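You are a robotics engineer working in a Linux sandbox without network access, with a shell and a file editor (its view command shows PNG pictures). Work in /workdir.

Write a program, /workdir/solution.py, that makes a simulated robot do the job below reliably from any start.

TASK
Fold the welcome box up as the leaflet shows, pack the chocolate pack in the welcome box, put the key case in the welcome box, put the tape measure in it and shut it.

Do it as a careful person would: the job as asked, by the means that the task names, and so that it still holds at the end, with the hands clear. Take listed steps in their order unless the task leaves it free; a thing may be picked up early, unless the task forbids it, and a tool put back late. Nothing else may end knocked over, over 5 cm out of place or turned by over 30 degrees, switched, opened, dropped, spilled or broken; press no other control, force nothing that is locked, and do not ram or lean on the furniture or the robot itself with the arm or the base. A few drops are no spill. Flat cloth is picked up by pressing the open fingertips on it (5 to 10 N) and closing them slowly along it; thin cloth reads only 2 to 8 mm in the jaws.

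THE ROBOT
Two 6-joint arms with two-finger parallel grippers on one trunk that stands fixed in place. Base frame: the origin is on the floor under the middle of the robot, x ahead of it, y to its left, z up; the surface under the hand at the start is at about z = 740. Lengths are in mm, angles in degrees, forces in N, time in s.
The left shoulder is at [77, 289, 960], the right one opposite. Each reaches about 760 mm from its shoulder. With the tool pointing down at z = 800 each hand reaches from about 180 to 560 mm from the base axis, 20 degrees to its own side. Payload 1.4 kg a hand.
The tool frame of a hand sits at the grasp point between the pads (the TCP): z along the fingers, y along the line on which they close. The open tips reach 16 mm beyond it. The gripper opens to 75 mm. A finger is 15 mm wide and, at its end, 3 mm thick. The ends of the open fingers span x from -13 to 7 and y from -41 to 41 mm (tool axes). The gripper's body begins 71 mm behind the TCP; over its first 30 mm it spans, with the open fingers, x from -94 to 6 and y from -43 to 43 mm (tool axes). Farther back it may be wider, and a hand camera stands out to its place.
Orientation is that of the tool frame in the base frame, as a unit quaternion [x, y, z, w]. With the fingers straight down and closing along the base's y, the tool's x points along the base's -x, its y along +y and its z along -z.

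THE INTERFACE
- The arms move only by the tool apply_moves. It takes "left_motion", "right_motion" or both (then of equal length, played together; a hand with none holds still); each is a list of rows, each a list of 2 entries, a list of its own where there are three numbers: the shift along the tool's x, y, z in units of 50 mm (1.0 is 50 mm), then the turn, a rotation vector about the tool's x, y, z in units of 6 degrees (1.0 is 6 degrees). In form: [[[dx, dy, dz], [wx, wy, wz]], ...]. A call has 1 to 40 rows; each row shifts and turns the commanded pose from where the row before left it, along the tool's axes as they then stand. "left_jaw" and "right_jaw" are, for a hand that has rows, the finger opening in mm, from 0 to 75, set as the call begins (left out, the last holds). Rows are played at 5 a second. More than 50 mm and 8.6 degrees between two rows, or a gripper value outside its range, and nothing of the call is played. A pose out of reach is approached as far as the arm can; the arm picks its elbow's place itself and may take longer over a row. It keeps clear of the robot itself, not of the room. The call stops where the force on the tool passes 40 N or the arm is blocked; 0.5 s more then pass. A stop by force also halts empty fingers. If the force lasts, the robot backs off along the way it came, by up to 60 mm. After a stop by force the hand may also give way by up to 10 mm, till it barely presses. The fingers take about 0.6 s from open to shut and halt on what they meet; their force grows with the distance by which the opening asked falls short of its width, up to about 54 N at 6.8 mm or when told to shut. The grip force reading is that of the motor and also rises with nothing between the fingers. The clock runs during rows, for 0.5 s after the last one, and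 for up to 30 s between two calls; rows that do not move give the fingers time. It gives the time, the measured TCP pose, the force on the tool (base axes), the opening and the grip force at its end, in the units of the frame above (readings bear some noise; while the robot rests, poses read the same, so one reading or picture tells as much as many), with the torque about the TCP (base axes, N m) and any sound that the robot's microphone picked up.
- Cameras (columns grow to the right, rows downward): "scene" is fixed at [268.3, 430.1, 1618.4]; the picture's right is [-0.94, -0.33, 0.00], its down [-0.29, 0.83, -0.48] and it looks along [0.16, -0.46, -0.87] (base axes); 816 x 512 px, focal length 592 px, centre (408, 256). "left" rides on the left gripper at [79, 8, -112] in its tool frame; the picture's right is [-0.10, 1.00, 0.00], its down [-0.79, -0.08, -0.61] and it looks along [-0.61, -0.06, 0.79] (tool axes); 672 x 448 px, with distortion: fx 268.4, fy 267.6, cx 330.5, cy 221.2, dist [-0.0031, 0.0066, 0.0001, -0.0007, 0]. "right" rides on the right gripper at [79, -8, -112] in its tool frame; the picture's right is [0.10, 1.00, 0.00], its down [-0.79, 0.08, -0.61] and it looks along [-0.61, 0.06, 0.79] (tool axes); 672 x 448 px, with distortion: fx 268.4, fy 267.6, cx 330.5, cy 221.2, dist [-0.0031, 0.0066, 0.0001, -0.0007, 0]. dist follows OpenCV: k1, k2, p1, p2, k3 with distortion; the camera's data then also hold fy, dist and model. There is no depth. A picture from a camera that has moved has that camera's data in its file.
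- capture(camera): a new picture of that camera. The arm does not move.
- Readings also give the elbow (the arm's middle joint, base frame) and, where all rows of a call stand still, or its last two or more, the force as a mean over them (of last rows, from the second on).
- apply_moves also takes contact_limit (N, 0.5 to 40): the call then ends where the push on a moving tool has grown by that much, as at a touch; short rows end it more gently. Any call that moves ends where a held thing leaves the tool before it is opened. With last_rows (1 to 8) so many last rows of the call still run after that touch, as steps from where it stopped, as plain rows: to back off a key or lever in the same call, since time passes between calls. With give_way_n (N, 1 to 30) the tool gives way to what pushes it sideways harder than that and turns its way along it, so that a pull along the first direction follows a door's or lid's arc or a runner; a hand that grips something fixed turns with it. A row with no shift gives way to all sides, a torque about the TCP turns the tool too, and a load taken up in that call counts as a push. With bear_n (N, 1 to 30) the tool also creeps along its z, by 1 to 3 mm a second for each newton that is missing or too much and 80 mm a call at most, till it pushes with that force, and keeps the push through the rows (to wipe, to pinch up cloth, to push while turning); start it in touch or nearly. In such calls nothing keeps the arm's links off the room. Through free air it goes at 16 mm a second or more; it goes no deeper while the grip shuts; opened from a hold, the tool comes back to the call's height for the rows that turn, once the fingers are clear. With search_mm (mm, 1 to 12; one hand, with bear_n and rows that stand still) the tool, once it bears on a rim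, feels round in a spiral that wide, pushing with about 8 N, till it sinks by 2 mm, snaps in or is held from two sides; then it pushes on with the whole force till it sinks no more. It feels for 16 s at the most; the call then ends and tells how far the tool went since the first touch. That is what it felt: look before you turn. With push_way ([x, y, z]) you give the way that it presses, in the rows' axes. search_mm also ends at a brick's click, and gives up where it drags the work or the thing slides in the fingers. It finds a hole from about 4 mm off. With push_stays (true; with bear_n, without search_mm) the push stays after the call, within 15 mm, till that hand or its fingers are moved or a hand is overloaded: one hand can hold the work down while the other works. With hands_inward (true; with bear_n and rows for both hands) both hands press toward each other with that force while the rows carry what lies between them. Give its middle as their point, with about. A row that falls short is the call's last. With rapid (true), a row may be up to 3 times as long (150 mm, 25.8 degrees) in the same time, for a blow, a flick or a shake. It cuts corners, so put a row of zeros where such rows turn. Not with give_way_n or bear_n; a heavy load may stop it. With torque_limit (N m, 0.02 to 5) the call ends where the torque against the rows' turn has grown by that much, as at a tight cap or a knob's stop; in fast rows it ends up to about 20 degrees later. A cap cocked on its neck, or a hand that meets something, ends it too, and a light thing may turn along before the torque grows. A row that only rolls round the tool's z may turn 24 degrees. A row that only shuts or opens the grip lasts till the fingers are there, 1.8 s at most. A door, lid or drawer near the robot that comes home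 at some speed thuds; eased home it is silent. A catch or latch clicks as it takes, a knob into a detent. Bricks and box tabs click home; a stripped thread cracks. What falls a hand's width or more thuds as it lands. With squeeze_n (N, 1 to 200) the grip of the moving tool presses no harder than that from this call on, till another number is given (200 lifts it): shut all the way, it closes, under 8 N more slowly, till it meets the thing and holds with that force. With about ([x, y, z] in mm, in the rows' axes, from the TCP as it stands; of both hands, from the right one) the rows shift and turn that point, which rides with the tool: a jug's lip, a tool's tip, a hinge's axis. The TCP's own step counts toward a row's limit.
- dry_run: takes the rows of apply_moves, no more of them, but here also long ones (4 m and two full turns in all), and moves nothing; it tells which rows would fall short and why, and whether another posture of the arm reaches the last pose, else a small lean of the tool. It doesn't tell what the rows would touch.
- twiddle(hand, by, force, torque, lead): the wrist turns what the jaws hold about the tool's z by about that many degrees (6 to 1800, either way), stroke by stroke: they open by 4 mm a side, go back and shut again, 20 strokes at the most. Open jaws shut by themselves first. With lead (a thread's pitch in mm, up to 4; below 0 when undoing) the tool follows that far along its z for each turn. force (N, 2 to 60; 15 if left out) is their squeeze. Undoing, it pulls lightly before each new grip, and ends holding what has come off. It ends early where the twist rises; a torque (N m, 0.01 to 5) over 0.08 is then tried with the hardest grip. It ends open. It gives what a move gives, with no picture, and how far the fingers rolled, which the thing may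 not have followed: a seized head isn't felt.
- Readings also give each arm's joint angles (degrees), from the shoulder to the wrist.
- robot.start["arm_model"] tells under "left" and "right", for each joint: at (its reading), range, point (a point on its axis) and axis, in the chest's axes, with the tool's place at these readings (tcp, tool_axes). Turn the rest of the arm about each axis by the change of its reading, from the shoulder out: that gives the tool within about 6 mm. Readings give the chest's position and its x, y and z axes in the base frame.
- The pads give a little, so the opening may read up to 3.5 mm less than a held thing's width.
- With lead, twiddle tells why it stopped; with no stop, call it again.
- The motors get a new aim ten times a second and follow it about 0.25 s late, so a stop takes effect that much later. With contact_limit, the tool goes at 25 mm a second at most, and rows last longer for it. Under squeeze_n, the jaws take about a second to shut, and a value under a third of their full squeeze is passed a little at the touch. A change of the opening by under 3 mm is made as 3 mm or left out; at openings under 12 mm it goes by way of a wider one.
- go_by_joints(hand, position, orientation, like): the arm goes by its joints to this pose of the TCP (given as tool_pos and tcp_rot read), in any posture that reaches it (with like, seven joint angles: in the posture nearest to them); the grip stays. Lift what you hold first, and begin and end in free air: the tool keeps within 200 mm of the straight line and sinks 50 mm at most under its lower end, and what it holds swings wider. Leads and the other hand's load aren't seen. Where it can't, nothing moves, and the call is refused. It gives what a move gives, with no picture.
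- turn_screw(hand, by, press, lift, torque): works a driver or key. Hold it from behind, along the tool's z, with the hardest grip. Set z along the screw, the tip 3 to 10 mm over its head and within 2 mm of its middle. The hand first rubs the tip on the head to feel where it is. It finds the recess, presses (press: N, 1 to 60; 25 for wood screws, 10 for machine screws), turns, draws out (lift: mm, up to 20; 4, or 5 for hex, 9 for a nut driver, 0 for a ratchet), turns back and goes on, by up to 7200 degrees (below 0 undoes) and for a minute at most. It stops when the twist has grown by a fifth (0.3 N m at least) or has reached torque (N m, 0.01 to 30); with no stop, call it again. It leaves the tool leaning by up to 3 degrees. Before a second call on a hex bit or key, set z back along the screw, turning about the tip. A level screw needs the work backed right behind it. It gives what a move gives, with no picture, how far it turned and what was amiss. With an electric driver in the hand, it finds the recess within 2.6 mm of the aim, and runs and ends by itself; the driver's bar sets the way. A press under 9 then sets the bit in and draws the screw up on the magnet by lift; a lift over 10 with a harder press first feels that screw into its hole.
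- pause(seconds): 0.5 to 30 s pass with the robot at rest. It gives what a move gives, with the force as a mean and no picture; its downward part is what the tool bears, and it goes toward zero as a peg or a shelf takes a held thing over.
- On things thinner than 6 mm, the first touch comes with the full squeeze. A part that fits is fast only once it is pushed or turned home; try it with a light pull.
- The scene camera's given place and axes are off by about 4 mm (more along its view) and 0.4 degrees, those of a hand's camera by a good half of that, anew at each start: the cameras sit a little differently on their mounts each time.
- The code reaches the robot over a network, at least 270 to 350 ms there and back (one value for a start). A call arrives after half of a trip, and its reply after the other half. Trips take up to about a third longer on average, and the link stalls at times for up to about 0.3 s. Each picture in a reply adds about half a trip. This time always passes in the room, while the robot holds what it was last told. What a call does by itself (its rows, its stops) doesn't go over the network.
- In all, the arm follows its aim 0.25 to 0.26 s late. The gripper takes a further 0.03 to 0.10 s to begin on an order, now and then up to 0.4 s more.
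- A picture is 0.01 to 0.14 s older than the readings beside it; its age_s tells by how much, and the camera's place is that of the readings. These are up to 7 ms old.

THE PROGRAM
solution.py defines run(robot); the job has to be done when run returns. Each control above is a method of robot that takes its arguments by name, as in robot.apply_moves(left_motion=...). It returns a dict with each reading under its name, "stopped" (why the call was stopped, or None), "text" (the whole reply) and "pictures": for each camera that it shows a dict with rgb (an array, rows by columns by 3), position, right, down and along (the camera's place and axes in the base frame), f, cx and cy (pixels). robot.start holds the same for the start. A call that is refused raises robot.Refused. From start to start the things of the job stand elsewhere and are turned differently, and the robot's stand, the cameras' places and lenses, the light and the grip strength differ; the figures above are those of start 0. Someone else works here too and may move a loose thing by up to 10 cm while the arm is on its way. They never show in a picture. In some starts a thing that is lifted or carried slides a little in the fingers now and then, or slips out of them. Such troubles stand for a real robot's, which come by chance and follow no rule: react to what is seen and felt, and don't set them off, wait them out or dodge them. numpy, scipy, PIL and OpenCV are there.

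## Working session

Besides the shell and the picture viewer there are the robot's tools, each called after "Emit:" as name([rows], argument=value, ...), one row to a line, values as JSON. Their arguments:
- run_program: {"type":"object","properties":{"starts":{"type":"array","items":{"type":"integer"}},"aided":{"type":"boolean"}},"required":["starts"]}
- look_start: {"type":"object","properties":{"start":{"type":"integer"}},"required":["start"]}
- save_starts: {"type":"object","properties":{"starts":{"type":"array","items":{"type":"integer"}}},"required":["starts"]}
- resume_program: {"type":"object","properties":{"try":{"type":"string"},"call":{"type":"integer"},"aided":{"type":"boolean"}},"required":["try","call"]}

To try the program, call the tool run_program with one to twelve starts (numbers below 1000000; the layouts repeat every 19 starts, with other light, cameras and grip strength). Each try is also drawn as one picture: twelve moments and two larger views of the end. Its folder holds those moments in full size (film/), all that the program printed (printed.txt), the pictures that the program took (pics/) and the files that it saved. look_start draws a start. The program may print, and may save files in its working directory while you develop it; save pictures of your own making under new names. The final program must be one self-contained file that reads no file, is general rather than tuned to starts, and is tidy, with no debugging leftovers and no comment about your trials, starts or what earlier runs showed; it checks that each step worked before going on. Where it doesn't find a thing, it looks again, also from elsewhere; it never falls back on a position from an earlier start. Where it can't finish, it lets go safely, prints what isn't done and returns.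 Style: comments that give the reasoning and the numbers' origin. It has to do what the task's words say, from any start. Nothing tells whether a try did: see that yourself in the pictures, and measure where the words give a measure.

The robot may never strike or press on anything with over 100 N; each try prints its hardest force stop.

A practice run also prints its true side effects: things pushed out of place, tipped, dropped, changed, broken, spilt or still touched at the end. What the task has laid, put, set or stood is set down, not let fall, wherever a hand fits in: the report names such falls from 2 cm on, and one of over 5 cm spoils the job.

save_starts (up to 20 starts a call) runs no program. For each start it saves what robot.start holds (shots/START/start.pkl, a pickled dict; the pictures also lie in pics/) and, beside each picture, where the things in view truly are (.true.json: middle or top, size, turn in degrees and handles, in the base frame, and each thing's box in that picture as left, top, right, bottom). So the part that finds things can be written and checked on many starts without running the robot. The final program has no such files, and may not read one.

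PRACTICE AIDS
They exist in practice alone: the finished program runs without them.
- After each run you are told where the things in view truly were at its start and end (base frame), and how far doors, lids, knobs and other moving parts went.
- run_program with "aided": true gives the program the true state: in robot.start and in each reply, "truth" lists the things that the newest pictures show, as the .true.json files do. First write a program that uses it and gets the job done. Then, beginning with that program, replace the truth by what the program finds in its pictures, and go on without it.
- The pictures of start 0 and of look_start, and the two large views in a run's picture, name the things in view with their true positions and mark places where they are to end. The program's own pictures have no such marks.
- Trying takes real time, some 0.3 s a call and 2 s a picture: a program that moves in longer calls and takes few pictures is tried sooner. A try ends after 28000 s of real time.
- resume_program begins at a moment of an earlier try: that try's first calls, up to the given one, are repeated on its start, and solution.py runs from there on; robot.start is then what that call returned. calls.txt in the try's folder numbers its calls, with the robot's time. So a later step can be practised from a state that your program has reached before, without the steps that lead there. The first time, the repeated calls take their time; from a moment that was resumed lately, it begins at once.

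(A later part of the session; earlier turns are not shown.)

```bash
cd /workdir; cat dev/p/40_vision* dev/p/45_* dev/p/47_*
```

```text
# ---------------------------------------------------------------- pictures

# The hand cameras' nominal mounts in the tool frame (shift and rotation vector, from the pictures' data).
CAMERA_MOUNT = {"left": small([79.3, 7.9, -112.7, -28.43, -31.38, 91.74]),
                "right": small([79.6, -7.7, -111.9, -30.55, -27.76, 81.08])}
# Straight stretches of an open finger's outline as its own camera sees it (tool frame; mean fit over 38 pictures).
FINGER_OUTLINE = [((5.2, 40.5, 15.8), (5.2, 45.4, -10.6)), ((5.2, 45.2, -10.6), (5.2, 60.6, -47.2)),
                  ((-9.2, 37.5, 11.8), (-32.1, 37.5, -22.2)), ((5.2, 38.0, 15.1), (5.2, 40.0, 15.1))]


class Picture:
    """A picture with its lens. Points go in and out in the camera's frame (x right, y down, z along)."""

    def __init__(self, name, data):
        self.name = name
        self.rgb = cv2.GaussianBlur(np.asarray(data["rgb"], np.float32), (0, 0), 0.7)
        axes = Rotation.from_matrix(np.c_[data["right"], data["down"], data["along"]]).as_matrix()
        self.given = pose(data["position"], axes)
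        self.focal = np.array([data["f"], data.get("fy", data["f"])])
        self.centre = np.array([data["cx"], data["cy"]]) - 0.5     # to the middles of the pixels
        self.lens = data.get("dist", [0] * 5)
        self.bright = self.rgb.sum(2) + 30
        self.tint = self.rgb[..., 2] - self.rgb[..., 0]            # blue less red: high on the card, low on the table
        self.blue = self.tint / self.bright

    def _distort(self, xy):
        k1, k2, p1, p2, _ = self.lens
        x, y = xy[..., 0], xy[..., 1]
        r2 = np.minimum(x * x + y * y, 4)
        radial = 1 + k1 * r2 + k2 * r2 * r2
        return np.stack([x * radial + 2 * p1 * x * y + p2 * (r2 + 2 * x * x),
                         y * radial + p1 * (r2 + 2 * y * y) + 2 * p2 * x * y], -1)

    def pixels(self, points):
        return self.centre + self.focal * self._distort(points[..., :2] / np.maximum(points[..., 2:], 1e-3))

    def rays(self, pixels):
        seen = (np.asarray(pixels, float) - self.centre) / self.focal
        xy = seen
        for _ in range(4):
            xy = xy + seen - self._distort(xy)
        return np.concatenate([xy, np.ones_like(xy[..., :1])], -1)

    def sample(self, layer, pixels):
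        pixels = np.clip(pixels, -9, 9999).astype(np.float32)
        return cv2.remap(layer, pixels[..., 0], pixels[..., 1], cv2.INTER_LINEAR, borderValue=(np.nan,) * 3)

    def from_above(self, camera, layer, height, xs, ys):
        """A layer of the picture drawn on the level plane at `height`, one row for each x and one column for each y."""
        grid = np.stack(np.broadcast_arrays(xs[:, None], ys[None, :], height), -1)
        return self.sample(layer, self.pixels(carry(inv(camera), grid)))


def find_card_edges(picture, at, across, reach):
    """Along each line through `at`, the offset in pixels of the sharpest step from blue card to table, or NaN."""
    offsets = np.arange(-reach - 4, reach + 4.1, 0.5)
    lines = at[:, None] + offsets[None, :, None] * across[:, None]
    tint, blue, bright = (picture.sample(layer, lines) for layer in (picture.tint, picture.blue, picture.bright))
    fits = (blue[:, 2:-14] > 0.12) & (blue[:, 16:] < 0.03) & (bright[:, 16:] > 1.1 * bright[:, 2:-14])
    step = np.nan_to_num(np.where(fits, tint[:, 7:-9] - tint[:, 9:-7], 0))
    best, rows = step.argmax(1), np.arange(len(step))
    k = np.clip(best, 1, step.shape[1] - 2)
    before, peak, after = step[rows, k - 1], step[rows, k], step[rows, k + 1]
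    fine = np.clip((before - after) / (2 * (before - 2 * peak + after) - 1e-9), -0.5, 0.5)
    return np.where((peak > 5) & (best == k), offsets[8:-8][k] + 0.5 * fine, np.nan)


def fit_flat_edges(picture, predicted, prior, points, outward):
    """Fit the camera's pose in the box's frame to edge points of the card.

    Gives the change from the predicted pose, its covariance and the number of points that fit."""
    whiten = np.linalg.inv(np.linalg.cholesky(prior))
    along = np.cross([0, 0, 1], outward)
    change, cov = np.zeros(6), prior

    def pixels(change, places):
        return picture.pixels(carry(inv(predicted @ small(change)), places))

    doubt = np.sqrt(np.diag(prior)[:3].max()) + 5 * np.sqrt(np.diag(prior)[3:].max())
    for reach in [r for r in (45, 25, 12) if r < 4 * doubt + 9] + [6, 3, 3]:
        at = pixels(change, points)
        tangent = pixels(change, points + along) - at
        across = tangent[:, ::-1] * [1, -1] / (np.linalg.norm(tangent, axis=1, keepdims=True) + 1e-9)
        across *= np.sign(((pixels(change, points + outward) - at) * across).sum(1))[:, None]
        found = find_card_edges(picture, at, across, reach)
        good = np.isfinite(found)
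        if good.sum() < 12:
            return np.zeros(6), prior, 0
        goal = (at * across).sum(1)[good] + found[good]

        def misses(change):
            return (pixels(change, points[good]) * across[good]).sum(1) - goal

        # Iteratively reweighted least squares; neighbouring points err alike, so each counts as 1.2 px of noise.
        for _ in range(5):
            miss = misses(change)
            J = np.stack([misses(change + 0.01 * e) - miss for e in np.eye(6)], 1) / 0.01
            weight = 1 / (1 + (miss / max(0.5, reach / 4, 1.5 * np.median(abs(miss)))) ** 2) / max(1.2, reach / 3) ** 2
            cov = np.linalg.inv(J.T @ (weight[:, None] * J) + whiten.T @ whiten)
            change = change - cov @ (J.T @ (weight * miss) + whiten.T @ whiten @ change)
    return change, cov, int((abs(misses(change)) < 1.0).sum())


def find_blank(picture, camera):
    """The flat blank's place (x, y, yaw) in a scene picture, by matching its shape at every turn, and the match's worth."""
    cell = 4.0
    xs, ys = np.arange(-250, 1100, cell), np.arange(-800, 800, cell)
    blue = picture.from_above(camera, picture.blue, TABLE + CARD, xs, ys)
    bright = picture.from_above(camera, picture.bright, TABLE + CARD, xs, ys)
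    # Card counts for, bare table against; the grey arms and what is out of view say nothing.
    evidence = np.where(blue > 0.15, 1.0, np.where((blue < -0.025) & (bright > 150), -1.0, 0.0)).astype(np.float32)
    half = 86
    best = (-np.inf, None)
    for yaw in range(-180, 180, 3):
        shape = np.zeros((2 * half + 1,) * 2, np.uint8)
        for _, _, _, line in PANELS.values():
            corners = np.array([p[:2] for p in line]) @ turn([0, 0, yaw])[:2, :2].T
            cv2.fillPoly(shape, [np.round(corners[:, ::-1] / cell + half).astype(np.int32)], 1)
        rim = cv2.dilate(shape, np.ones((9, 9))) - shape
        score = cv2.matchTemplate(evidence, shape.astype(np.float32) - rim, cv2.TM_CCORR) / shape.sum()
        row, column = np.unravel_index(score.argmax(), score.shape)
        if score[row, column] > best[0]:
            best = (score[row, column], np.array([xs[row + half], ys[column + half], yaw], float))
    return best[1], best[0]


def fit_fingers(picture):
    """How far a hand's camera sits from its nominal mount, from the outline of its open fingers; None if unclear."""
    mount = CAMERA_MOUNT[picture.name]
    ends = np.array([np.array([a, b]) * [1, side, 1] for a, b in FINGER_OUTLINE for side in (1, -1)])
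    shares = np.linspace(0.15, 0.85, 8)[:, None, None]
    points = (ends[:, 0] + shares * (ends[:, 1] - ends[:, 0])).reshape(-1, 3)
    ahead = (ends[:, 0] + (shares + 0.05) * (ends[:, 1] - ends[:, 0])).reshape(-1, 3)

    def pixels(shift, places=points):
        return picture.pixels(carry(inv(pose(shift) @ mount), places))

    tangent = pixels(np.zeros(3), ahead) - pixels(np.zeros(3))
    across = tangent[:, ::-1] * [1, -1] / np.linalg.norm(tangent, axis=1, keepdims=True)
    offsets = np.arange(-32, 32.1, 0.25)
    colours = picture.sample(picture.rgb, pixels(np.zeros(3))[:, None] + offsets[None, :, None] * across[:, None])
    sharp = np.linalg.norm(np.gradient(colours, axis=1), axis=2)
    sharp /= sharp.max(1, keepdims=True) + 2
    # Search the mount's tolerance for the shift that lays the most outline on sharp edges: coarse, then fine.
    shift, rows = np.zeros(3), np.arange(len(points))
    for step in (1.0, 0.25, 0.06):
        grid = np.stack(np.meshgrid(*[np.arange(-7, 8) * step] * 3), -1).reshape(-1, 3)
        base = ((pixels(shift) - pixels(np.zeros(3))) * across).sum(1)
        J = np.stack([((pixels(shift + e) - pixels(shift)) * across).sum(1) for e in np.eye(3)])
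        index = np.clip(np.round((base + grid @ J + 32) * 4).astype(int), 0, len(offsets) - 1)
        score = ndimage.gaussian_filter1d(sharp, 4 * step + 1, axis=1)[rows, index].mean(1)
        shift = shift + grid[score.argmax()]
    return shift if score.max() > 0.45 else None


# ---------------------------------------------------------------- fitting the half folded box to pictures

def _panel_map():
    """The flat blank drawn at 1 mm a cell, each panel with its number."""
    labels = np.full((640, 640), -1, np.int8)
    for number, (*_, line) in enumerate(PANELS.values()):
        cv2.fillPoly(labels, [np.round(np.array([p[1::-1] for p in line]) + 320).astype(np.int32)], number)
    return labels


PANEL_MAP = _panel_map()
PANEL_CORNERS = [np.array([[*p[:2], CARD / 2] for p in line]) for *_, line in PANELS.values()]
RIM, RIM_OUTWARD, _owners = edge_points(PANELS, 7, True)
RIM[:, 2] = CARD / 2
RIM_PANEL = np.array([list(PANELS).index(name) for name in _owners])
RIM_CUT = np.array([not any(panel in (name, parent) and abs((point[:2] - hinge) @ axis[::-1]) < 0.1
                            for name, (parent, hinge, axis, _) in PANELS.items() if parent) for point, panel in zip(RIM, _owners)])


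def first_hit(frames, rays):
    """How far along each ray from the camera the nearest panel lies, in units of the ray; `frames` are the panels' poses."""
    eyes = -np.einsum("pij,pi->pj", frames[:, :3, :3], frames[:, :3, 3])[:, None]
    rays = rays @ frames[:, :3, :3]
    t = (CARD / 2 - eyes[..., 2]) / (rays[..., 2] + 1e-9)
    cells = np.clip(eyes[..., :2] + t[..., None] * rays[..., :2] + 320.5, 0, 639).astype(int)
    return np.where((PANEL_MAP[cells[..., 0], cells[..., 1]] == np.arange(len(frames))[:, None]) & (t > 0), t, np.inf).min(0)


class View:
    """One picture of the box. Card is blue on both faces and tan where it is cut, so blueness drops across the
    box's outline and dips along every cut edge that faces the camera."""

    def __init__(self, picture, camera, mount=None):
        self.picture, self.camera = picture, camera
        hidden = np.zeros(picture.blue.shape, np.uint8)
        if mount is not None:
            # The camera's own open fingers and the plate that bears them.
            fingers = [[(x, side * y, z) for z, x0, y1 in ((16, -8, 41), (-11, -27, 46), (-47, -54, 61), (-66, -68, 63))
                        for x in (x0, 5.5) for y in (37, y1)] for side in (1, -1)]
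            for part in fingers + [[(x, y, z) for x in (-96, 7) for y in (-66, 66) for z in (-101, -62)]]:
                cv2.fillConvexPoly(hidden, cv2.convexHull(picture.pixels(carry(inv(mount), part)).astype(np.int32)), 1)
        self.clear = 1.0 - cv2.dilate(hidden, np.ones((9, 9))).astype(np.float32)
        self.card = (np.clip((picture.blue - 0.14) / 0.06, -1, 1) * self.clear)[::2, ::2]

    def cover(self, frames):
        """Blue less other pixels under the box's outline."""
        shape = np.zeros(self.card.shape, np.uint8)
        for frame, corners in zip(frames, PANEL_CORNERS):
            cv2.fillPoly(shape, [np.clip(4 * self.picture.pixels(carry(frame, corners)), -3e4, 3e4).astype(np.int32)], 1, shift=3)
        return 4 * self.card[shape > 0].sum()

    def edges(self, frames, reach):
        """The edge points that should show: panel, place on it, direction across it, and the evidence at each offset."""
        picture, F = self.picture, frames[RIM_PANEL]
        points, outward, normal = (np.einsum("nij,nj->ni", F[:, :3, :3], v) for v in (RIM, RIM_OUTWARD, np.tile(UP, (len(RIM), 1))))
        points += F[:, :3, 3]
        at, sight = picture.pixels(points), points / np.linalg.norm(points, axis=1, keepdims=True)
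        tangent = picture.pixels(points + np.cross(normal, outward)) - at
        across = tangent[:, ::-1] * [1, -1] / (np.linalg.norm(tangent, axis=1, keepdims=True) + 1e-9)
        across *= np.sign(((picture.pixels(points + outward) - at) * across).sum(1))[:, None]
        shown = (picture.sample(self.clear, at[:, None])[:, 0] > 0.5) & (first_hit(frames, points - 2 * sight) > 1)
        outline = np.isinf(first_hit(frames, picture.rays(at + 3 * across)))
        facing = RIM_CUT & ((outward * sight).sum(1) < -0.3)
        use = np.flatnonzero(shown & (outline | facing) & (np.linalg.norm(tangent, axis=1) * points[:, 2] > 0.3 * picture.focal[0]))
        # On the outline the blue ends at the edge of the face that is seen; a crease bulges by about a millimetre.
        local = RIM - outline[:, None] * (CARD / 2 * np.sign((normal * sight).sum(1))[:, None] * UP - ~RIM_CUT[:, None] * RIM_OUTWARD)
        at = picture.pixels(np.einsum("nij,nj->ni", F[use, :3, :3], local[use]) + F[use, :3, 3])
        lines = at[:, None] + np.arange(-reach - 2.5, reach + 2.6, 0.5)[:, None] * across[use, None]
        if not len(use):
            return use, local[use], at, at, np.zeros((0, 4 * reach + 1))
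        blue, tint = (np.nan_to_num(picture.sample(layer, lines)) for layer in (picture.blue, picture.tint))
        step = np.minimum(blue[:, :-10] - np.maximum(blue[:, 10:], 0), 0.2) / 0.2 * (blue[:, 10:] < 0.16) \
            * np.clip((tint[:, 4:-6] - tint[:, 6:-4]) / (tint[:, :-10] - tint[:, 10:] + 6).clip(6) / 0.4, 0, 2)
        dip = (np.minimum(blue[:, :-10], blue[:, 10:]) - blue[:, 5:-5]) / 0.12
        evidence = np.where(outline[use, None], step, dip) * (blue[:, :-10] > 0.14)
        return RIM_PANEL[use], local[use], at, across[use], np.maximum(evidence, 0)


class BoxFit:
    """The box's place and crease angles that best explain some views.

    The state is x, y and yaw, the creases, and six small errors for each view's camera."""

    def __init__(self, views, expected, spread):
        self.views = views
        self.expected = np.r_[expected, np.zeros(6 * len(views))]
        self.spread = np.r_[spread, np.tile([1.0] * 3 + [0.2] * 3, len(views))]
        self.state = self.expected.copy()

    def frames(self, state):
        poses = box_at(state[:3]) @ np.array(list(panel_poses(dict(zip(CREASES, state[3:]))).values()))
        return [inv(view.camera @ small(error)) @ poses for view, error in zip(self.views, state[3 + len(CREASES):].reshape(-1, 6))]

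    def worth(self, state, reach):
        """A log likelihood of sorts; with no `reach` (pixels) from the outline's area alone."""
        total = -2 * np.log1p(((state - self.expected) / self.spread) ** 2 / 3).sum()
        for view, frames in zip(self.views, self.frames(state)):
            total += view.cover(frames) / 40
            if reach:
                evidence = view.edges(frames, reach)[4]
                total += (np.minimum(evidence, 1) * (1 - 0.5 * np.linspace(-1, 1, evidence.shape[1]) ** 2)).max(1).sum() - 0.35 * len(evidence)
        return total

    def climb(self, indices):
        """Pattern search on the outline's area."""
        best = self.worth(self.state, 0)
        for size in (12, 6, 3):
            for _ in range(8):
                before = best
                for i in indices:
                    for sign in (1, -1):
                        tried = self.state + sign * size * (0.5 if i >= 2 else 1) * (np.arange(len(self.state)) == i)
                        worth = self.worth(tried, 0)
                        if worth > best:
                            best, self.state = worth, tried
                if best == before:
                    break

    def sweep(self, i, values):
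        states = np.tile(self.state, (len(values) + 1, 1))
        states[1:, i] = values
        self.state = states[np.argmax([self.worth(state, 3) for state in states])]

    def refine(self, reaches):
        """Gauss-Newton on the edge points. Gives the share of them that fit."""
        for reach in reaches:
            found = []
            for view, frames in zip(self.views, self.frames(self.state)):
                panels, local, at, across, evidence = view.edges(frames, reach)
                offsets = np.linspace(-reach, reach, evidence.shape[1])
                near = (evidence * (1 - 0.5 * (offsets / reach) ** 2)).argmax(1)
                peak = evidence * (abs(offsets - offsets[near, None]) < 1.1)
                offset = (peak ** 2 @ offsets) / ((peak ** 2).sum(1) + 1e-9)
                found.append((panels, local, across, (at * across).sum(1) + offset, peak.max(1) > 0.4))
            good = np.concatenate([f[4] for f in found])

            def misses(state):
                return np.concatenate([
                    (view.picture.pixels(np.einsum("nij,nj->ni", F[panels, :3, :3], local) + F[panels, :3, 3]) * across).sum(1) - goal
                    for view, F, (panels, local, across, goal, _) in zip(self.views, self.frames(state), found)])[good]

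            miss = misses(self.state)
            J = np.stack([misses(self.state + 0.01 * e) - miss for e in np.eye(len(self.state))], 1) / 0.01
            change = np.zeros(len(self.state))
            for _ in range(5):
                weight = 1 / (1 + ((miss + J @ change) / (reach / 4)) ** 2) / max(1, reach / 3) ** 2
                off = self.state + change - self.expected
                pull = 1 / (self.spread ** 2 + off ** 2 / 3)
                self.cov = np.linalg.inv(J.T @ (weight[:, None] * J) + np.diag(pull))
                change -= self.cov @ (J.T @ (weight * (miss + J @ change)) + pull * off)
            self.state = self.state + change
        self.count = int((abs(miss + J @ change) < 1.2).sum())
        return self.count / max(len(good), 1)
```

```bash
cd /workdir; cat dev/p/50_* dev/p/55_* dev/p/60_*
```

```text
# ---------------------------------------------------------------- moving the hands by their true poses

ROW_TIME = 0.2


def tip_at(point, rotation, on_tool=TIP):
    """The tool pose that puts a point of the tool on `point`."""
    return pose(np.asarray(point, float) - rotation @ on_tool, rotation)


class Rig:
    """Both arms and the cameras. Poses are true ones; the hidden errors and the joints' friction are made up for."""

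    def __init__(self, robot):
        self.robot, self.reply = robot, robot.start
        axes = Rotation.from_matrix(np.array(self.reply["chest axes"]).T).as_matrix()
        self.arms = {h: Arm(self.reply["arm_model"][h], pose(self.reply["chest position"], axes)) for h in HANDS}
        self.belief = Belief()
        self.camera = dict(CAMERA_MOUNT)
        self.wanted, self.lead, self.command, self.goal, self.push = {}, {}, {}, {}, {}
        self.clicks, self.astray, self.holder = 0, True, None
        self.locked = dict.fromkeys(HANDS, 0)           # clicks heard from each side wall's tabs
        self.angles = dict.fromkeys(CREASES, 0.0)       # the creases as last seen, or as a step should have left them
        self.regain()

    def errors(self, hand, mean=None):
        return (self.belief.mean if mean is None else mean)[Belief.PART[hand]]

    def read_pose(self, hand):
        return pose(self.reply[hand + "_tool_pos"], Rotation.from_quat(self.reply[hand + "_tcp_rot"]).as_matrix())

    def joints(self, hand, read=None):
        """Motor angles, from the tool's pose because that reads finer than the angles do."""
        listed = np.array(self.reply[hand + "_joint angles"])[JOINTS]
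        return self.arms[hand].inverse(self.read_pose(hand) if read is None else read, listed)[0]

    def where(self, hand):
        return self.arms[hand].true_pose(self.joints(hand), self.errors(hand))

    def force(self, hand):
        return np.array(self.reply[hand + "_force"], float)

    def width(self, hand):
        return self.reply[hand + "_grip_width"]

    def take_over(self, hand):
        """Rows are steps from the commanded pose, which no reading tells: set it to where the hand is."""
        try:
            self.reply = self.robot.go_by_joints(hand=hand, position=list(self.reply[hand + "_tool_pos"]),
                                                 orientation=list(self.reply[hand + "_tcp_rot"]),
                                                 like=list(self.reply[hand + "_joint angles"]))
        except self.robot.Refused:
            pass
        self.rest(hand)

    def rest(self, hand):
        self.command[hand], self.wanted[hand] = self.read_pose(hand), self.joints(hand)
        self.lead[hand], self.goal[hand], self.push[hand] = np.zeros(6), self.where(hand), np.zeros(3)

    def tip(self, hand):
        return carry(self.where(hand), TIP)

    def load(self, hand):
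        """The force that the fingertips put on what they touch, from how far the joints lag their command."""
        q = self.joints(hand)
        lag = self.arms[hand].inverse(self.command[hand], q)[0] - q - self.lead[hand]
        return np.linalg.lstsq(self.arms[hand].giving(q) / JOINT_LAG[:, None], lag / JOINT_LAG, rcond=None)[0]

    def firmer(self, hand):
        """The push that would have kept the fingertips on their goal against what they meet now."""
        q = self.joints(hand)
        T, points, axes = self.arms[hand].forward(q)
        soft = np.cross(axes, carry(T, TIP) - points).T @ np.radians(self.arms[hand].giving(q))
        return self.push[hand] + np.linalg.solve(soft, carry(self.goal[hand], TIP) - self.tip(hand))

    def reach(self, hand, poses):
        """The least distance of any joint from its stop over these poses (degrees; below 0: out of reach)."""
        q, least = self.wanted[hand], np.inf
        for T in poses:
            q, room = self.arms[hand].aim(T, q, self.errors(hand))
            least = min(least, room)
            if room < 0:
                break
        return least

    def eased(self, hand, T, room=6.0):
        """The pose with its tips swung away from the shoulder just far enough to keep every joint `room` from its stop."""
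        tip = carry(T, TIP)
        axis = unit(np.cross(tip - self.arms[hand].points[0], UP))
        for angle in range(0, 61, 4):
            swung = tip_at(tip, turn(angle * axis) @ T[:3, :3])
            if self.posture(hand, swung)[1] > room:
                return swung
        return T

    def posture(self, hand, T):
        """Motor angles for a pose, found from the rest posture turned toward it, and their distance from the stops."""
        arm = self.arms[hand]
        was, now = arm.tool[:3, 3] - arm.points[0], T[:3, 3] - arm.points[0]
        q = arm.zero + [np.degrees(np.arctan2(np.cross(was, now) @ arm.axes[0], was[:2] @ now[:2])), 20, -10, -30, 0, 0]
        seed, _, axes = arm.forward(q)
        roll = turn_of(T[:3, :3] @ seed[:3, :3].T) @ axes[5]
        return arm.aim(T, q + [0, 0, 0, 0, 0, roll], self.errors(hand))

    def way(self, hand, T, start=None):
        """Poses up to T with the tips on a straight line and the wrist's joints turning evenly, clear of their stops."""
        start = self.goal[hand] if start is None else start
        first, last = self.posture(hand, start)[0], self.posture(hand, T)[0]
        poses = []
        for t in np.linspace(0, 1, 7)[1:-1]:
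            even = self.arms[hand].true_pose(first + t * (last - first), self.errors(hand))
            straight = tip_at((1 - t) * carry(start, TIP) + t * carry(T, TIP), even[:3, :3])
            poses.append(self.eased(hand, straight, 3))
        return poses + [T]

    def _aim(self, hand, q):
        """The pose to command for motor angles q: they need a lead for the joints' friction and for the push."""
        arm = self.arms[hand]
        self.wanted[hand] = q
        return arm.forward(q + self.lead[hand] + arm.giving(q) @ self.push[hand])[0]

    def _play(self, aims, jaws, holding=False, **options):
        """Play lists of commanded poses. A stop by force, or by the loss of what a hand is `holding`, is a snag."""
        count = max(len(a) for a in aims.values())
        moving, stops = {*aims, *jaws}, 0
        aims = {h: aims.get(h, [self.command[h]] * count) for h in HANDS}
        done = 0
        while done < count:
            rows, ends = {h: [] for h in HANDS}, []
            while done + len(ends) < count and len(rows["left"]) < 32:
                starts, goals = dict(self.command), {h: aims[h][done + len(ends)] for h in HANDS}
                gaps = np.array([gap(starts[h], goals[h]) for h in HANDS])
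                # A row may shift by 50 mm and turn by 8.6 degrees.
                parts = int(max(np.linalg.norm(gaps[:, :3], axis=1).max() / 45, np.linalg.norm(gaps[:, 3:], axis=1).max() / 8)) + 1
                for hand in HANDS:
                    for part in range(parts):
                        T = between(starts[hand], goals[hand], (part + 1) / parts)
                        step, self.command[hand] = gap(self.command[hand], T), T
                        rows[hand].append([(step[:3] / 50).tolist(), (step[3:] / 6).tolist()])
                ends.append(len(rows["left"]))
            self.hear(self.robot.apply_moves(**{h + "_motion": rows[h] for h in moving},
                                             **{h + "_jaw": float(w) for h, w in jaws.items()}, **options))
            stopped = self.reply["stopped"]
            if not stopped and "out of reach" in self.reply["text"]:
                stopped = "an arm fell short of its pose"
            if not stopped:
                done += len(ends)
                continue
            # Any stop sets both commands to the measured poses. Card that slides between the fingers is taken for
            # a thing lost; that is no reason to end the move.
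            self.astray, stops = True, stops + 1
            row = re.search(r"row (\d+)", stopped)
            if "left the tool" not in stopped or holding or stops > 6:
                for hand in HANDS:
                    self.rest(hand)
                raise Snag(stopped)
            self.command, moving = {h: self.read_pose(h) for h in HANDS}, set(HANDS)
            done += min(np.searchsorted(ends, int(row.group(1))), len(ends) - 1) if row else len(ends) - 1

    def hear(self, reply):
        self.reply = reply
        self.clicks += str(reply.get("heard")).count("click")

    def wait(self, seconds):
        self.hear(self.robot.pause(seconds=seconds))

    def regain(self):
        """With both hands in free air, make the commanded poses known again after a stop."""
        if self.astray:
            for hand in HANDS:
                self.take_over(hand)
            self.astray = False

    def move(self, paths, speed=120.0, jaws=None, wait=0, push=None, **options):
        """Take each hand through its poses (lists of equal length, passed together) at `speed` mm/s.

        `push` gives the force that a hand's tips are to exert, for the last pose or for each; it lasts until it is changed."""
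        jaws, push = jaws or {}, push or {}
        paths = {h: [self.goal[h]] + (list(p) if isinstance(p, list) else [p]) for h, p in paths.items()}
        legs = max([len(p) for p in paths.values()], default=2 if push else 0)
        braced = self.holder and OTHER[self.holder] in push and self.holder not in push
        paths.update({h: [self.goal[h]] * legs for h in (HANDS if braced else push) if h not in paths})
        forces = {}
        for hand in paths:
            asked = np.array(push.get(hand, self.push[hand]), float)
            forces[hand] = np.linspace(self.push[hand], asked, legs) if asked.ndim == 1 else np.vstack([self.push[hand], asked])
        if braced:
            # The hand that holds the box down takes half of the other's level push; the table's friction takes the rest.
            forces[self.holder][1:, :2] = -0.5 * forces[OTHER[self.holder]][1:, :2]
        dense = {h: [] for h in paths}
        for leg in range(1, legs):
            gaps = np.array([gap(p[leg - 1], p[leg]) for p in paths.values()])
            shift, angle = np.linalg.norm(gaps[:, :3], axis=1).max(), np.linalg.norm(gaps[:, 3:], axis=1).max()
            rise = max(np.linalg.norm(f[leg] - f[leg - 1]) for f in forces.values())
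            # A turn counts as 3 mm a degree. A row may turn 8.6 degrees at most, and each newton turns it by up to 1.5.
            count = int(np.ceil(max(max(shift, 3 * angle) / (speed * ROW_TIME), (angle + 1.5 * rise) / 6.5, 1e-6)))
            for hand, path in paths.items():
                f = forces[hand]
                dense[hand] += [(between(path[leg - 1], path[leg], t), f[leg - 1] + t * (f[leg] - f[leg - 1]))
                                for t in np.arange(1, count + 1) / count]
        angles = {}
        for hand, stations in dense.items():
            q, angles[hand] = self.wanted[hand], []
            for T, _ in stations:
                q, room = self.arms[hand].aim(T, q, self.errors(hand))
                if room < 0.5:
                    raise Snag(f"the {hand} hand cannot reach {np.round(T[:3, 3])} (joints {np.round(q)})")
                angles[hand].append(q)
        aims = {}
        for hand, qs in angles.items():
            aims[hand] = []
            for q, (_, force) in zip(qs, dense[hand]):
                self.lead[hand] = np.clip(self.lead[hand] + 3 * (q - self.wanted[hand]), -JOINT_LAG, JOINT_LAG)
                self.push[hand] = force
                aims[hand].append(self._aim(hand, q))
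            self.goal[hand] = paths[hand][-1]
        aims = {h: aims.get(h) or [self.command[h]] for h in {*aims, *jaws}}
        count = max(len(a) for a in aims.values()) + wait
        self._play({h: (a + a[-1:] * count)[:count] for h, a in aims.items()}, jaws, **options)

    def travel(self, stops, speed=180.0, **options):
        """Take the hands through free air by way of their stops."""
        paths = {}
        for hand, poses in stops.items():
            poses = poses if isinstance(poses, list) else [poses]
            paths[hand] = [T for start, end in zip([self.goal[hand]] + poses, poses) for T in self.way(hand, end, start)]
        count = max(len(p) for p in paths.values())
        self.move({h: (p + p[-1:] * count)[:count] for h, p in paths.items()}, speed, **options)

    def hold_down(self, hand, T, newtons):
        """Set shut fingertips on the box's floor at T, from just above, and keep them pressed there."""
        self.move({hand: T}, 40)
        self.move({}, push={hand: -newtons * UP})
        self.holder = hand

    def let_up(self):
        hand, self.holder = self.holder, None
        self.move({}, push={hand: np.zeros(3)})

    def settle(self, *hands, within=0.8):
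        """Nudge free hands until the readings put them on their goals."""
        for _ in range(3):
            off = [h for h in hands if np.linalg.norm(gap(self.goal[h], self.where(h))[:3]) > within]
            if not off:
                return
            aims = {}
            for hand in off:
                q = self.arms[hand].aim(self.goal[hand], self.wanted[hand], self.errors(hand))[0]
                miss, lead = q - self.joints(hand), self.lead[hand]
                # A joint that must turn back first has to cross its friction band.
                back = (miss * lead < 0) & (abs(miss) > 0.08)
                self.lead[hand] = np.clip(np.where(back, 0.7 * np.sign(miss) * JOINT_LAG, lead + 0.8 * miss), -1.5, 1.5)
                aims[hand] = [self._aim(hand, q)]
            self._play(aims, {})

    def look(self, name):
        return Picture(name, self.robot.capture(camera=name)["pictures"][name])

    def viewpoint(self, picture):
        """A function from the filter's state to the true pose of the camera that took a picture."""
        if picture.name == "scene":
            return lambda mean: picture.given @ small(mean[Belief.PART["scene"]])
        hand, arm = picture.name, self.arms[picture.name]
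        q = self.joints(hand, picture.given @ inv(CAMERA_MOUNT[hand]))
        weight = arm.weight(q)
        return lambda mean: arm.true_pose(q, self.errors(hand, mean), weight) @ self.camera[hand]

    def sight_blank(self, picture, panels=PANELS):
        """Learn from the edges of panels that lie flat. Gives the number of edge points that fit."""
        camera = self.viewpoint(picture)
        T, H = self.belief.linear(lambda mean: inv(self.belief.box(mean)) @ camera(mean), [picture.name, "box"])
        # Play in the joints shifts a hand's camera by about 0.7 mm and 0.15 degrees from picture to picture.
        play = [0.01] * 6 if picture.name == "scene" else [0.7] * 3 + [0.15] * 3
        prior = H @ self.belief.cov @ H.T + np.diag(play) ** 2
        change, cov, count = fit_flat_edges(picture, T, prior, *edge_points(panels)[:2])
        if count >= 25:
            self.belief.learn(H, prior, change, cov)
        self.last_fit = change
        return count


# ---------------------------------------------------------------- poses tied to the box

def place_of(B):
    return np.array([B[0, 3], B[1, 3], np.degrees(np.arctan2(B[1, 0], B[0, 0]))])


def box_at(place):
    return pose([place[0], place[1], TABLE], turn([0, 0, place[2]]))


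def sided(hand, point, yaw=0.0, pitch=0.0, elevation=90.0):
    """The tips at `point`. The figures are those for the left hand; for the right one they are mirrored."""
    side = SIDE[hand]
    return tip_at([point[0], side * point[1], point[2]], attitude(side * yaw, pitch, side * (elevation - 90)))


def inbox(rig, hand, *figures):
    return rig.belief.box() @ sided(hand, *figures)


def box_vector(rig, hand, vector):
    return rig.belief.box()[:3, :3] @ (np.asarray(vector, float) * [1, SIDE[hand], 1])


def lid_frame(lid, back=90.0):
    """In the box's frame: the origin on the lid's crease, z along the lid and x out of its outer face."""
    return pose([HALF_DEPTH, 0, CARD / 2], turn([0, 90 - back, 0])) @ pose([0, 0, WALL], turn([0, -lid, 0]))


def on_front(rig, hand, front, height=50.0):
    """The jaws astride the front wall. The hand leans to its own side, which keeps its wrist off the tuck flap."""
    return rig.belief.box() @ pose([-HALF_DEPTH, 0, CARD / 2], turn([0, front - 90, 0])) @ sided(hand, (0, 52, height), -90, 50)


def on_wing(rig, hand, wing, lid, back=90.0, radius=20.0, along=45.0):
    """The jaws astride a wing, `radius` from its crease. The wrist cannot turn back far enough to lie along a flat one."""
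    point = (-radius * sind(wing), 92.5 + radius * cosd(wing), along)
    return rig.belief.box() @ lid_frame(lid, back) @ sided(hand, point, max(wing, 24) - 90, 58)


def lookout(rig, hand):
    """Where a hand waits between steps: clear of the box in any state, its camera seeing the box between the fingers."""
    return pose(rig.belief.box()[:3, 3]) @ sided(hand, (-40, 250, 195), -75, 22)


def inspect(rig):
    """Look at the box from both sides to learn its place and the angles of its creases."""
    rig.travel({hand: lookout(rig, hand) for hand in HANDS}, jaws=dict.fromkeys(HANDS, 75), wait=1)
    rig.regain()
    fit_box(rig, [rig.look(hand) for hand in HANDS])
    state(rig, 'inspected', [])  # dev


def back_off(rig):
    """After a snag: stop pushing, let go, and draw each hand back along its fingers till it is above the box."""
    rig.holder = None
    rig.move({}, push=dict.fromkeys(HANDS, np.zeros(3)))
    rig.move({}, jaws={h: min(75, rig.width(h) + 14) for h in HANDS}, wait=3, squeeze_n=200)
    for hand in HANDS:
        T = rig.goal[hand]
        if np.linalg.norm(gap(T, lookout(rig, hand))[:3]) > 40:
            rise = max(TABLE + 250 - T[2, 3], 0)
            drawn = [T @ pose([0, 0, -d]) for d in (25, 50, 75)]
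            above = [pose(t * max(rise + 75 * T[2, 2], 0) * UP) @ drawn[-1] for t in (0.3, 0.6, 1)]
            rig.move({hand: [rig.eased(hand, P, 4) for P in drawn + above]}, 100)


# ---------------------------------------------------------------- finding the blank and calibrating on it

PARK = {h: tip_at([270, 400 * SIDE[h], 930], attitude(-20 * SIDE[h])) for h in HANDS}


def view_of(target, rotation, height):
    """The tool pose from which the hand's camera sees `target` above the fingers, the tips `height` over the table."""
    line = rotation @ unit([-0.33, 0, 0.95])
    lens = rotation @ (np.array([79.0, 0, -112]) - TIP)
    rise = TABLE + height + lens[2] - target[2]
    return tip_at(np.asarray(target) + line * rise / line[2] - lens, rotation)


def calibrate(rig, hand):
    """Picture the blank from postures like those of the work, to learn this arm's hidden errors."""
    side = SIDE[hand]
    views = [((30, 20), 170, -45, 0, 0), ((20, 60), 110, -10, 0, -30), ((0, 60), 90, -95, 5, 0), ((-40, -40), 80, -60, 10, 25),
             ((60, -60), 90, -40, 25, -20), ((80, 80), 70, -20, 25, 0), ((-30, 130), 60, -70, -10, -15), ((0, 130), 70, 15, 5, -40)]
    for number, ((u, v), height, yaw, pitch, roll) in enumerate(views):
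        target = carry(rig.belief.box(), [u, side * v, 0])
        for extra in (0, 10, 20, 30):
            T = view_of(target, attitude(side * yaw, pitch + extra, side * roll), height)
            if rig.reach(hand, [between(rig.goal[hand], T, t) for t in (0.3, 0.6, 1)]) > 5:
                break
        else:
            continue
        rig.move({hand: T}, 160, jaws={hand: 0 if number else 75}, wait=2)
        picture = rig.look(hand)
        if number == 0:
            shift = fit_fingers(picture)
            log(hand, 'camera shift', shift)
            if shift is not None:
                rig.camera[hand] = pose(shift) @ CAMERA_MOUNT[hand]
        count = rig.sight_blank(picture)
        log(hand, number, extra, count, rig.last_fit, rig.belief.mean[-3:])
    rig.move({hand: PARK[hand]}, 180)


def survey(rig):
    rig.move(dict(PARK), 180)
    picture = rig.look("scene")
    place, worth = find_blank(picture, picture.given)
    rig.belief.box_moved(0, 0, place)
    log(place, worth, rig.sight_blank(picture), rig.belief.mean[-3:])
    for hand in HANDS:
        calibrate(rig, hand)
```

```bash
cd /workdir; cat dev/p/70_* dev/p/75_*
```

```text
# ---------------------------------------------------------------- sliding the blank about

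def resting(point, rotation, opening=0.0):
    """The tool pose whose lowest fingertip corner is at the height of `point`, the tips' middle right above it."""
    T = tip_at(point, rotation)
    T[2, 3] += 5.5 * abs(rotation[2, 0]) + (3 + opening / 2) * abs(rotation[2, 1])
    return T


def needed_pitch(hand, point):
    """Straight down, a hand reaches 480 mm from its shoulder; leaning gains 4 mm a degree. This keeps 50 mm in hand."""
    return max(0.0, (np.hypot(point[0] - 60, point[1] - 300 * SIDE[hand]) - 430) / 4)


def swing_places(start, goal):
    """The blank's way from one place to another. It turns before it goes farther out, to keep its lid off the leaflet."""
    return [start + [t * t, t, t] * (goal - start) for t in np.linspace(0, 1, 13)]


def swing_blank(rig, goal):
    """Turn and shift the flat blank between two fingertips that stand in opposite corners of its outline."""
    start = place_of(rig.belief.box())
    way = np.sign(goal[2])
    near = "left" if way > 0 else "right"

    def through(*stations):
        paths = {hand: [] for hand in HANDS}
        for place, inward, height in stations:
            for hand in HANDS:
                corner = np.array([way * (65.0 - 0.4 * inward), 159.0 - inward, 0]) * SIDE[hand]
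                point = carry(box_at(place), corner + [0, 0, height])
                paths[hand].append(resting(point, attitude(-60 * way if hand == near else 0, needed_pitch(hand, point))))
        return paths

    rig.travel(through((start, -14, 50)), jaws=dict.fromkeys(HANDS, 0))
    rig.move(through((start, -14, 8)))
    rig.settle(*HANDS)
    # The card is 2.7 mm thick, so the tips must stay right on the table: 3 N hold them there.
    rig.move(through((start, -14, 0), (start, 8, 0)), 40, push=dict.fromkeys(HANDS, [-3 * UP] * 2))
    state(rig, 'in')  # dev
    rig.move(through(*[(place, 8, 0) for place in swing_places(start, goal)[1:]]), 90)
    line = rig.tip("left") - rig.tip("right")
    place = np.r_[(rig.tip("left") + rig.tip("right"))[:2] / 2,
                  np.degrees(np.arctan2(line[1], line[0]) - np.arctan2(159, way * 65))]
    rig.belief.box_moved(4, 2, place)
    state(rig, 'there')  # dev
    rig.move(through((place, -10, 2), (place, -10, 70)), 100, push=dict.fromkeys(HANDS, np.zeros((2, 3))))


def shift_box(rig, goal):
    """Slide the box toward `goal` by its front wall, as far as a wrist can turn in one go."""
    start, front = place_of(rig.belief.box()), rig.angles["front"]

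    def grip(hand, yaw, share, rise=0.0):
        # The fingers lie along the wall, 18 mm below its top and beside the notch in its middle.
        B = box_at(start + share * (goal - start))
        point = [-HALF_DEPTH - (50 + rise) * cosd(front), 30 * SIDE[hand], (50 + rise) * sind(front)]
        return B @ tip_at(point, turn([0, front - 90, 0]) @ attitude(yaw, 12 * (yaw * SIDE[hand] < 0)))

    def span(hand, yaw):
        rooms = [rig.posture(hand, grip(hand, yaw, share, rise))[1] for share in np.linspace(0, 1, 11) for rise in (0, 45)]
        return np.sum(np.minimum.accumulate(rooms)[1::2] > 6) - 1

    hands = HANDS if abs(start[2]) < 25 else ["left" if start[2] < 0 else "right"]
    hand, yaw = max([(h, y * SIDE[h]) for h in hands for y in (-90, 90)], key=lambda choice: span(*choice))
    share = span(hand, yaw) / 10
    if share <= 0:
        raise Snag("the front wall is out of reach")
    rig.travel({hand: [grip(hand, yaw, 0, 60)]}, jaws={hand: 44})
    rig.move({hand: grip(hand, yaw, 0)}, 100)
    rig.move({}, jaws={hand: 0}, wait=3)
    state(rig, 'pinch %.1f' % rig.width(hand), [hand])  # dev
    if rig.width(hand) < 1:
        raise Snag("the fingers missed the front wall")
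    rig.move({hand: [grip(hand, yaw, t * share) for t in np.linspace(0, 1, 7)[1:]]}, 120)
    rig.belief.box_moved(5, 4, start + share * (goal - start))
    rig.move({}, jaws={hand: 30}, wait=2)
    rig.move({hand: rig.eased(hand, grip(hand, yaw, share, 60))})


# ---------------------------------------------------------------- folding about a crease that lies on the table

PINCH = 22.0     # how far the fingers reach over a flap's end to hold it


class Across:
    """The upright plane across a crease. w runs outward on the side of `hand`, z up; the jaws close within the plane."""

    def __init__(self, rig, hand, outward, along=0.0):
        box = rig.belief.box()
        self.hand, self.side = hand, SIDE[hand]
        self.out = box[:3, :3] @ np.array([*outward, 0.0])
        self.origin = box[:3, 3] + along * np.cross(self.out, UP) * self.side
        self.yaw = np.degrees(np.arctan2(self.out[1], self.out[0])) - 90 * self.side

    def at(self, w, z, elevation, pitch=0.0, outer=0.0):
        """The hand comes in from outside at `elevation`; the point `outer` mm toward its outer finger is at (w, z)."""
        return tip_at(self.origin + self.force(w, z), attitude(self.yaw, pitch, self.side * (elevation - 90)),
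                      TIP + [0, self.side * outer, 0])

    def force(self, w, z):
        return w * self.out + z * UP

    def polar(self, hinge, radius, angle, elevation, pitch=0.0):
        return self.at(hinge + radius * cosd(angle), CARD / 2 + radius * sind(angle), elevation, pitch)

    def arc(self, hinge, stations, moment, pitch=0.0, pull=0.0, behind=4.0):
        """Poses and pushes that swing a panel through stations of (angle, radius, elevation), the tips `behind` it."""
        poses, pushes = [], []
        for first, last in zip(stations, stations[1:]):
            count = int(np.ceil(max(abs(last[0] - first[0]) / 8, abs(last[1] - first[1]) / 40, 1)))
            for angle, radius, elevation in np.linspace(first, last, count + 1)[1:]:
                c, s = cosd(angle), sind(angle)
                poses.append(self.at(hinge + radius * c + behind * s, CARD / 2 + radius * s - behind * c, elevation, pitch))
                press = moment * min(1, angle / 18) / radius
                pushes.append(self.force(pull * c - press * s, pull * s + press * c))
        return poses, pushes


def lift_edge(rig, plane, hinge, length, thrust, top):
    """Bend a flat flap up by `top` degrees, so that it keeps a gap for a finger.

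    One finger stands on the table and thrusts against the flap's cut edge; friction then lifts the edge with it."""
    hand, half = plane.hand, 17.0
    edge = hinge + length

    def on_edge(angle):
        return plane.at(hinge + (length - angle / 10) * cosd(angle), length * sind(angle), 82 - angle / 2, 0, half)

    def push(angle):
        lift = 300 / length * min(1, angle / 16)      # an unbroken crease takes about 300 N mm
        return plane.force(-thrust * cosd(angle) - lift * sind(angle), lift * cosd(angle) - thrust * sind(angle))

    rig.travel({hand: plane.at(edge + 14, 50, 84, 0, half)}, jaws={hand: 2 * half})
    rig.move({hand: plane.at(edge + 12, 8, 84, 0, half)})
    rig.settle(hand)
    rig.move({hand: [plane.at(edge + 8, -1, 82, 0, half), plane.at(edge - 3, -1, 82, 0, half)]}, 30)
    rig.move({hand: on_edge(0)}, push={hand: plane.force(-thrust, -0.5)})
    state(rig, 'thrust', [hand])  # dev
    angles = np.linspace(0, top, 7)[1:]
    rig.move({hand: [on_edge(a) for a in angles]}, 60, push={hand: [push(a) for a in angles]})
    state(rig, 'lifted', [hand])  # dev
    rig.wait(3)
    rig.move({hand: plane.at(edge + 20, length * sind(top), 60, 6, half)}, 100, push={hand: np.zeros(3)})
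    state(rig, 'let go', [hand])  # dev


def pinch_edge(rig, plane, hinge, length):
    """Scoop up a flap whose edge stands off the table; gives the angle at which it is held."""
    hand, half, edge = plane.hand, 27.0, hinge + length
    rig.travel({hand: plane.at(edge + 24, 25, 45, 12, half + 3)}, 140, jaws={hand: 2 * half})
    rig.move({hand: [plane.at(edge + 14, 2, 40, 12, half + 3), plane.at(edge - 14, 2, 38, 12, half + 3),
                     plane.at(edge - 16, 12, 35, 12, half + 3)]}, 70)
    state(rig, 'under', [hand])  # dev
    angle = np.degrees(np.arcsin(33 / (length - PINCH)))
    rig.move({hand: plane.polar(hinge, length - PINCH, angle, 33, 12)}, 40, jaws={hand: 0}, wait=4)
    return angle


def take_flap(rig, plane, hinge, length, last, thrust, top):
    """Pinch the free end of the row of panels that ends with `last`. Gives its radius and angle about the hinge."""
    hand = plane.hand
    outward = rig.belief.box()[:3, :3].T @ plane.out
    P = panel_poses(rig.angles)[last]
    end, along = carry(P, (hinge + length - PINCH) * outward + CARD / 2 * UP), P[:3, :3] @ outward
    radius = np.hypot(end @ outward - hinge, end[2])
    angle = np.degrees(np.arctan2(end[2], end @ outward - hinge))
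    if end[2] > 36:
        slope = max(33, np.degrees(np.arctan2(along[2], along @ outward)))
        T = plane.polar(hinge, radius, angle, min(slope, 85), 12)
        rig.travel({hand: rig.eased(hand, T @ pose([0, 0, -60]))}, jaws={hand: 64})
        rig.move({hand: T}, 80)
        rig.move({}, jaws={hand: 0}, wait=4)
    else:
        radius = length - PINCH
        for attempt in range(3):
            if attempt or end[2] < 12:
                lift_edge(rig, plane, hinge, length, thrust + attempt, top + 3 * attempt)
            angle = pinch_edge(rig, plane, hinge, length)
            state(rig, 'pinch %.1f' % rig.width(hand), [hand])  # dev
            if rig.width(hand) > 1:
                break
    if rig.width(hand) < 1:
        raise Snag("the fingers missed the flap")
    return radius, angle


def swing_flap(rig, plane, hinge, radius, angles, moment=0.0):
    """Swing a pinched flap through these angles. The hand lies along it, but no flatter than the table lets it."""
    stations = [(a, radius, np.interp(a, [10, 35, 60, 88, 100], [33, 37, 58, 82, 88])) for a in angles]
    poses, pushes = plane.arc(hinge, stations, moment, 12, 3 * (moment > 0), 0)
    rig.move({plane.hand: poses}, 120, push={plane.hand: pushes})
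```

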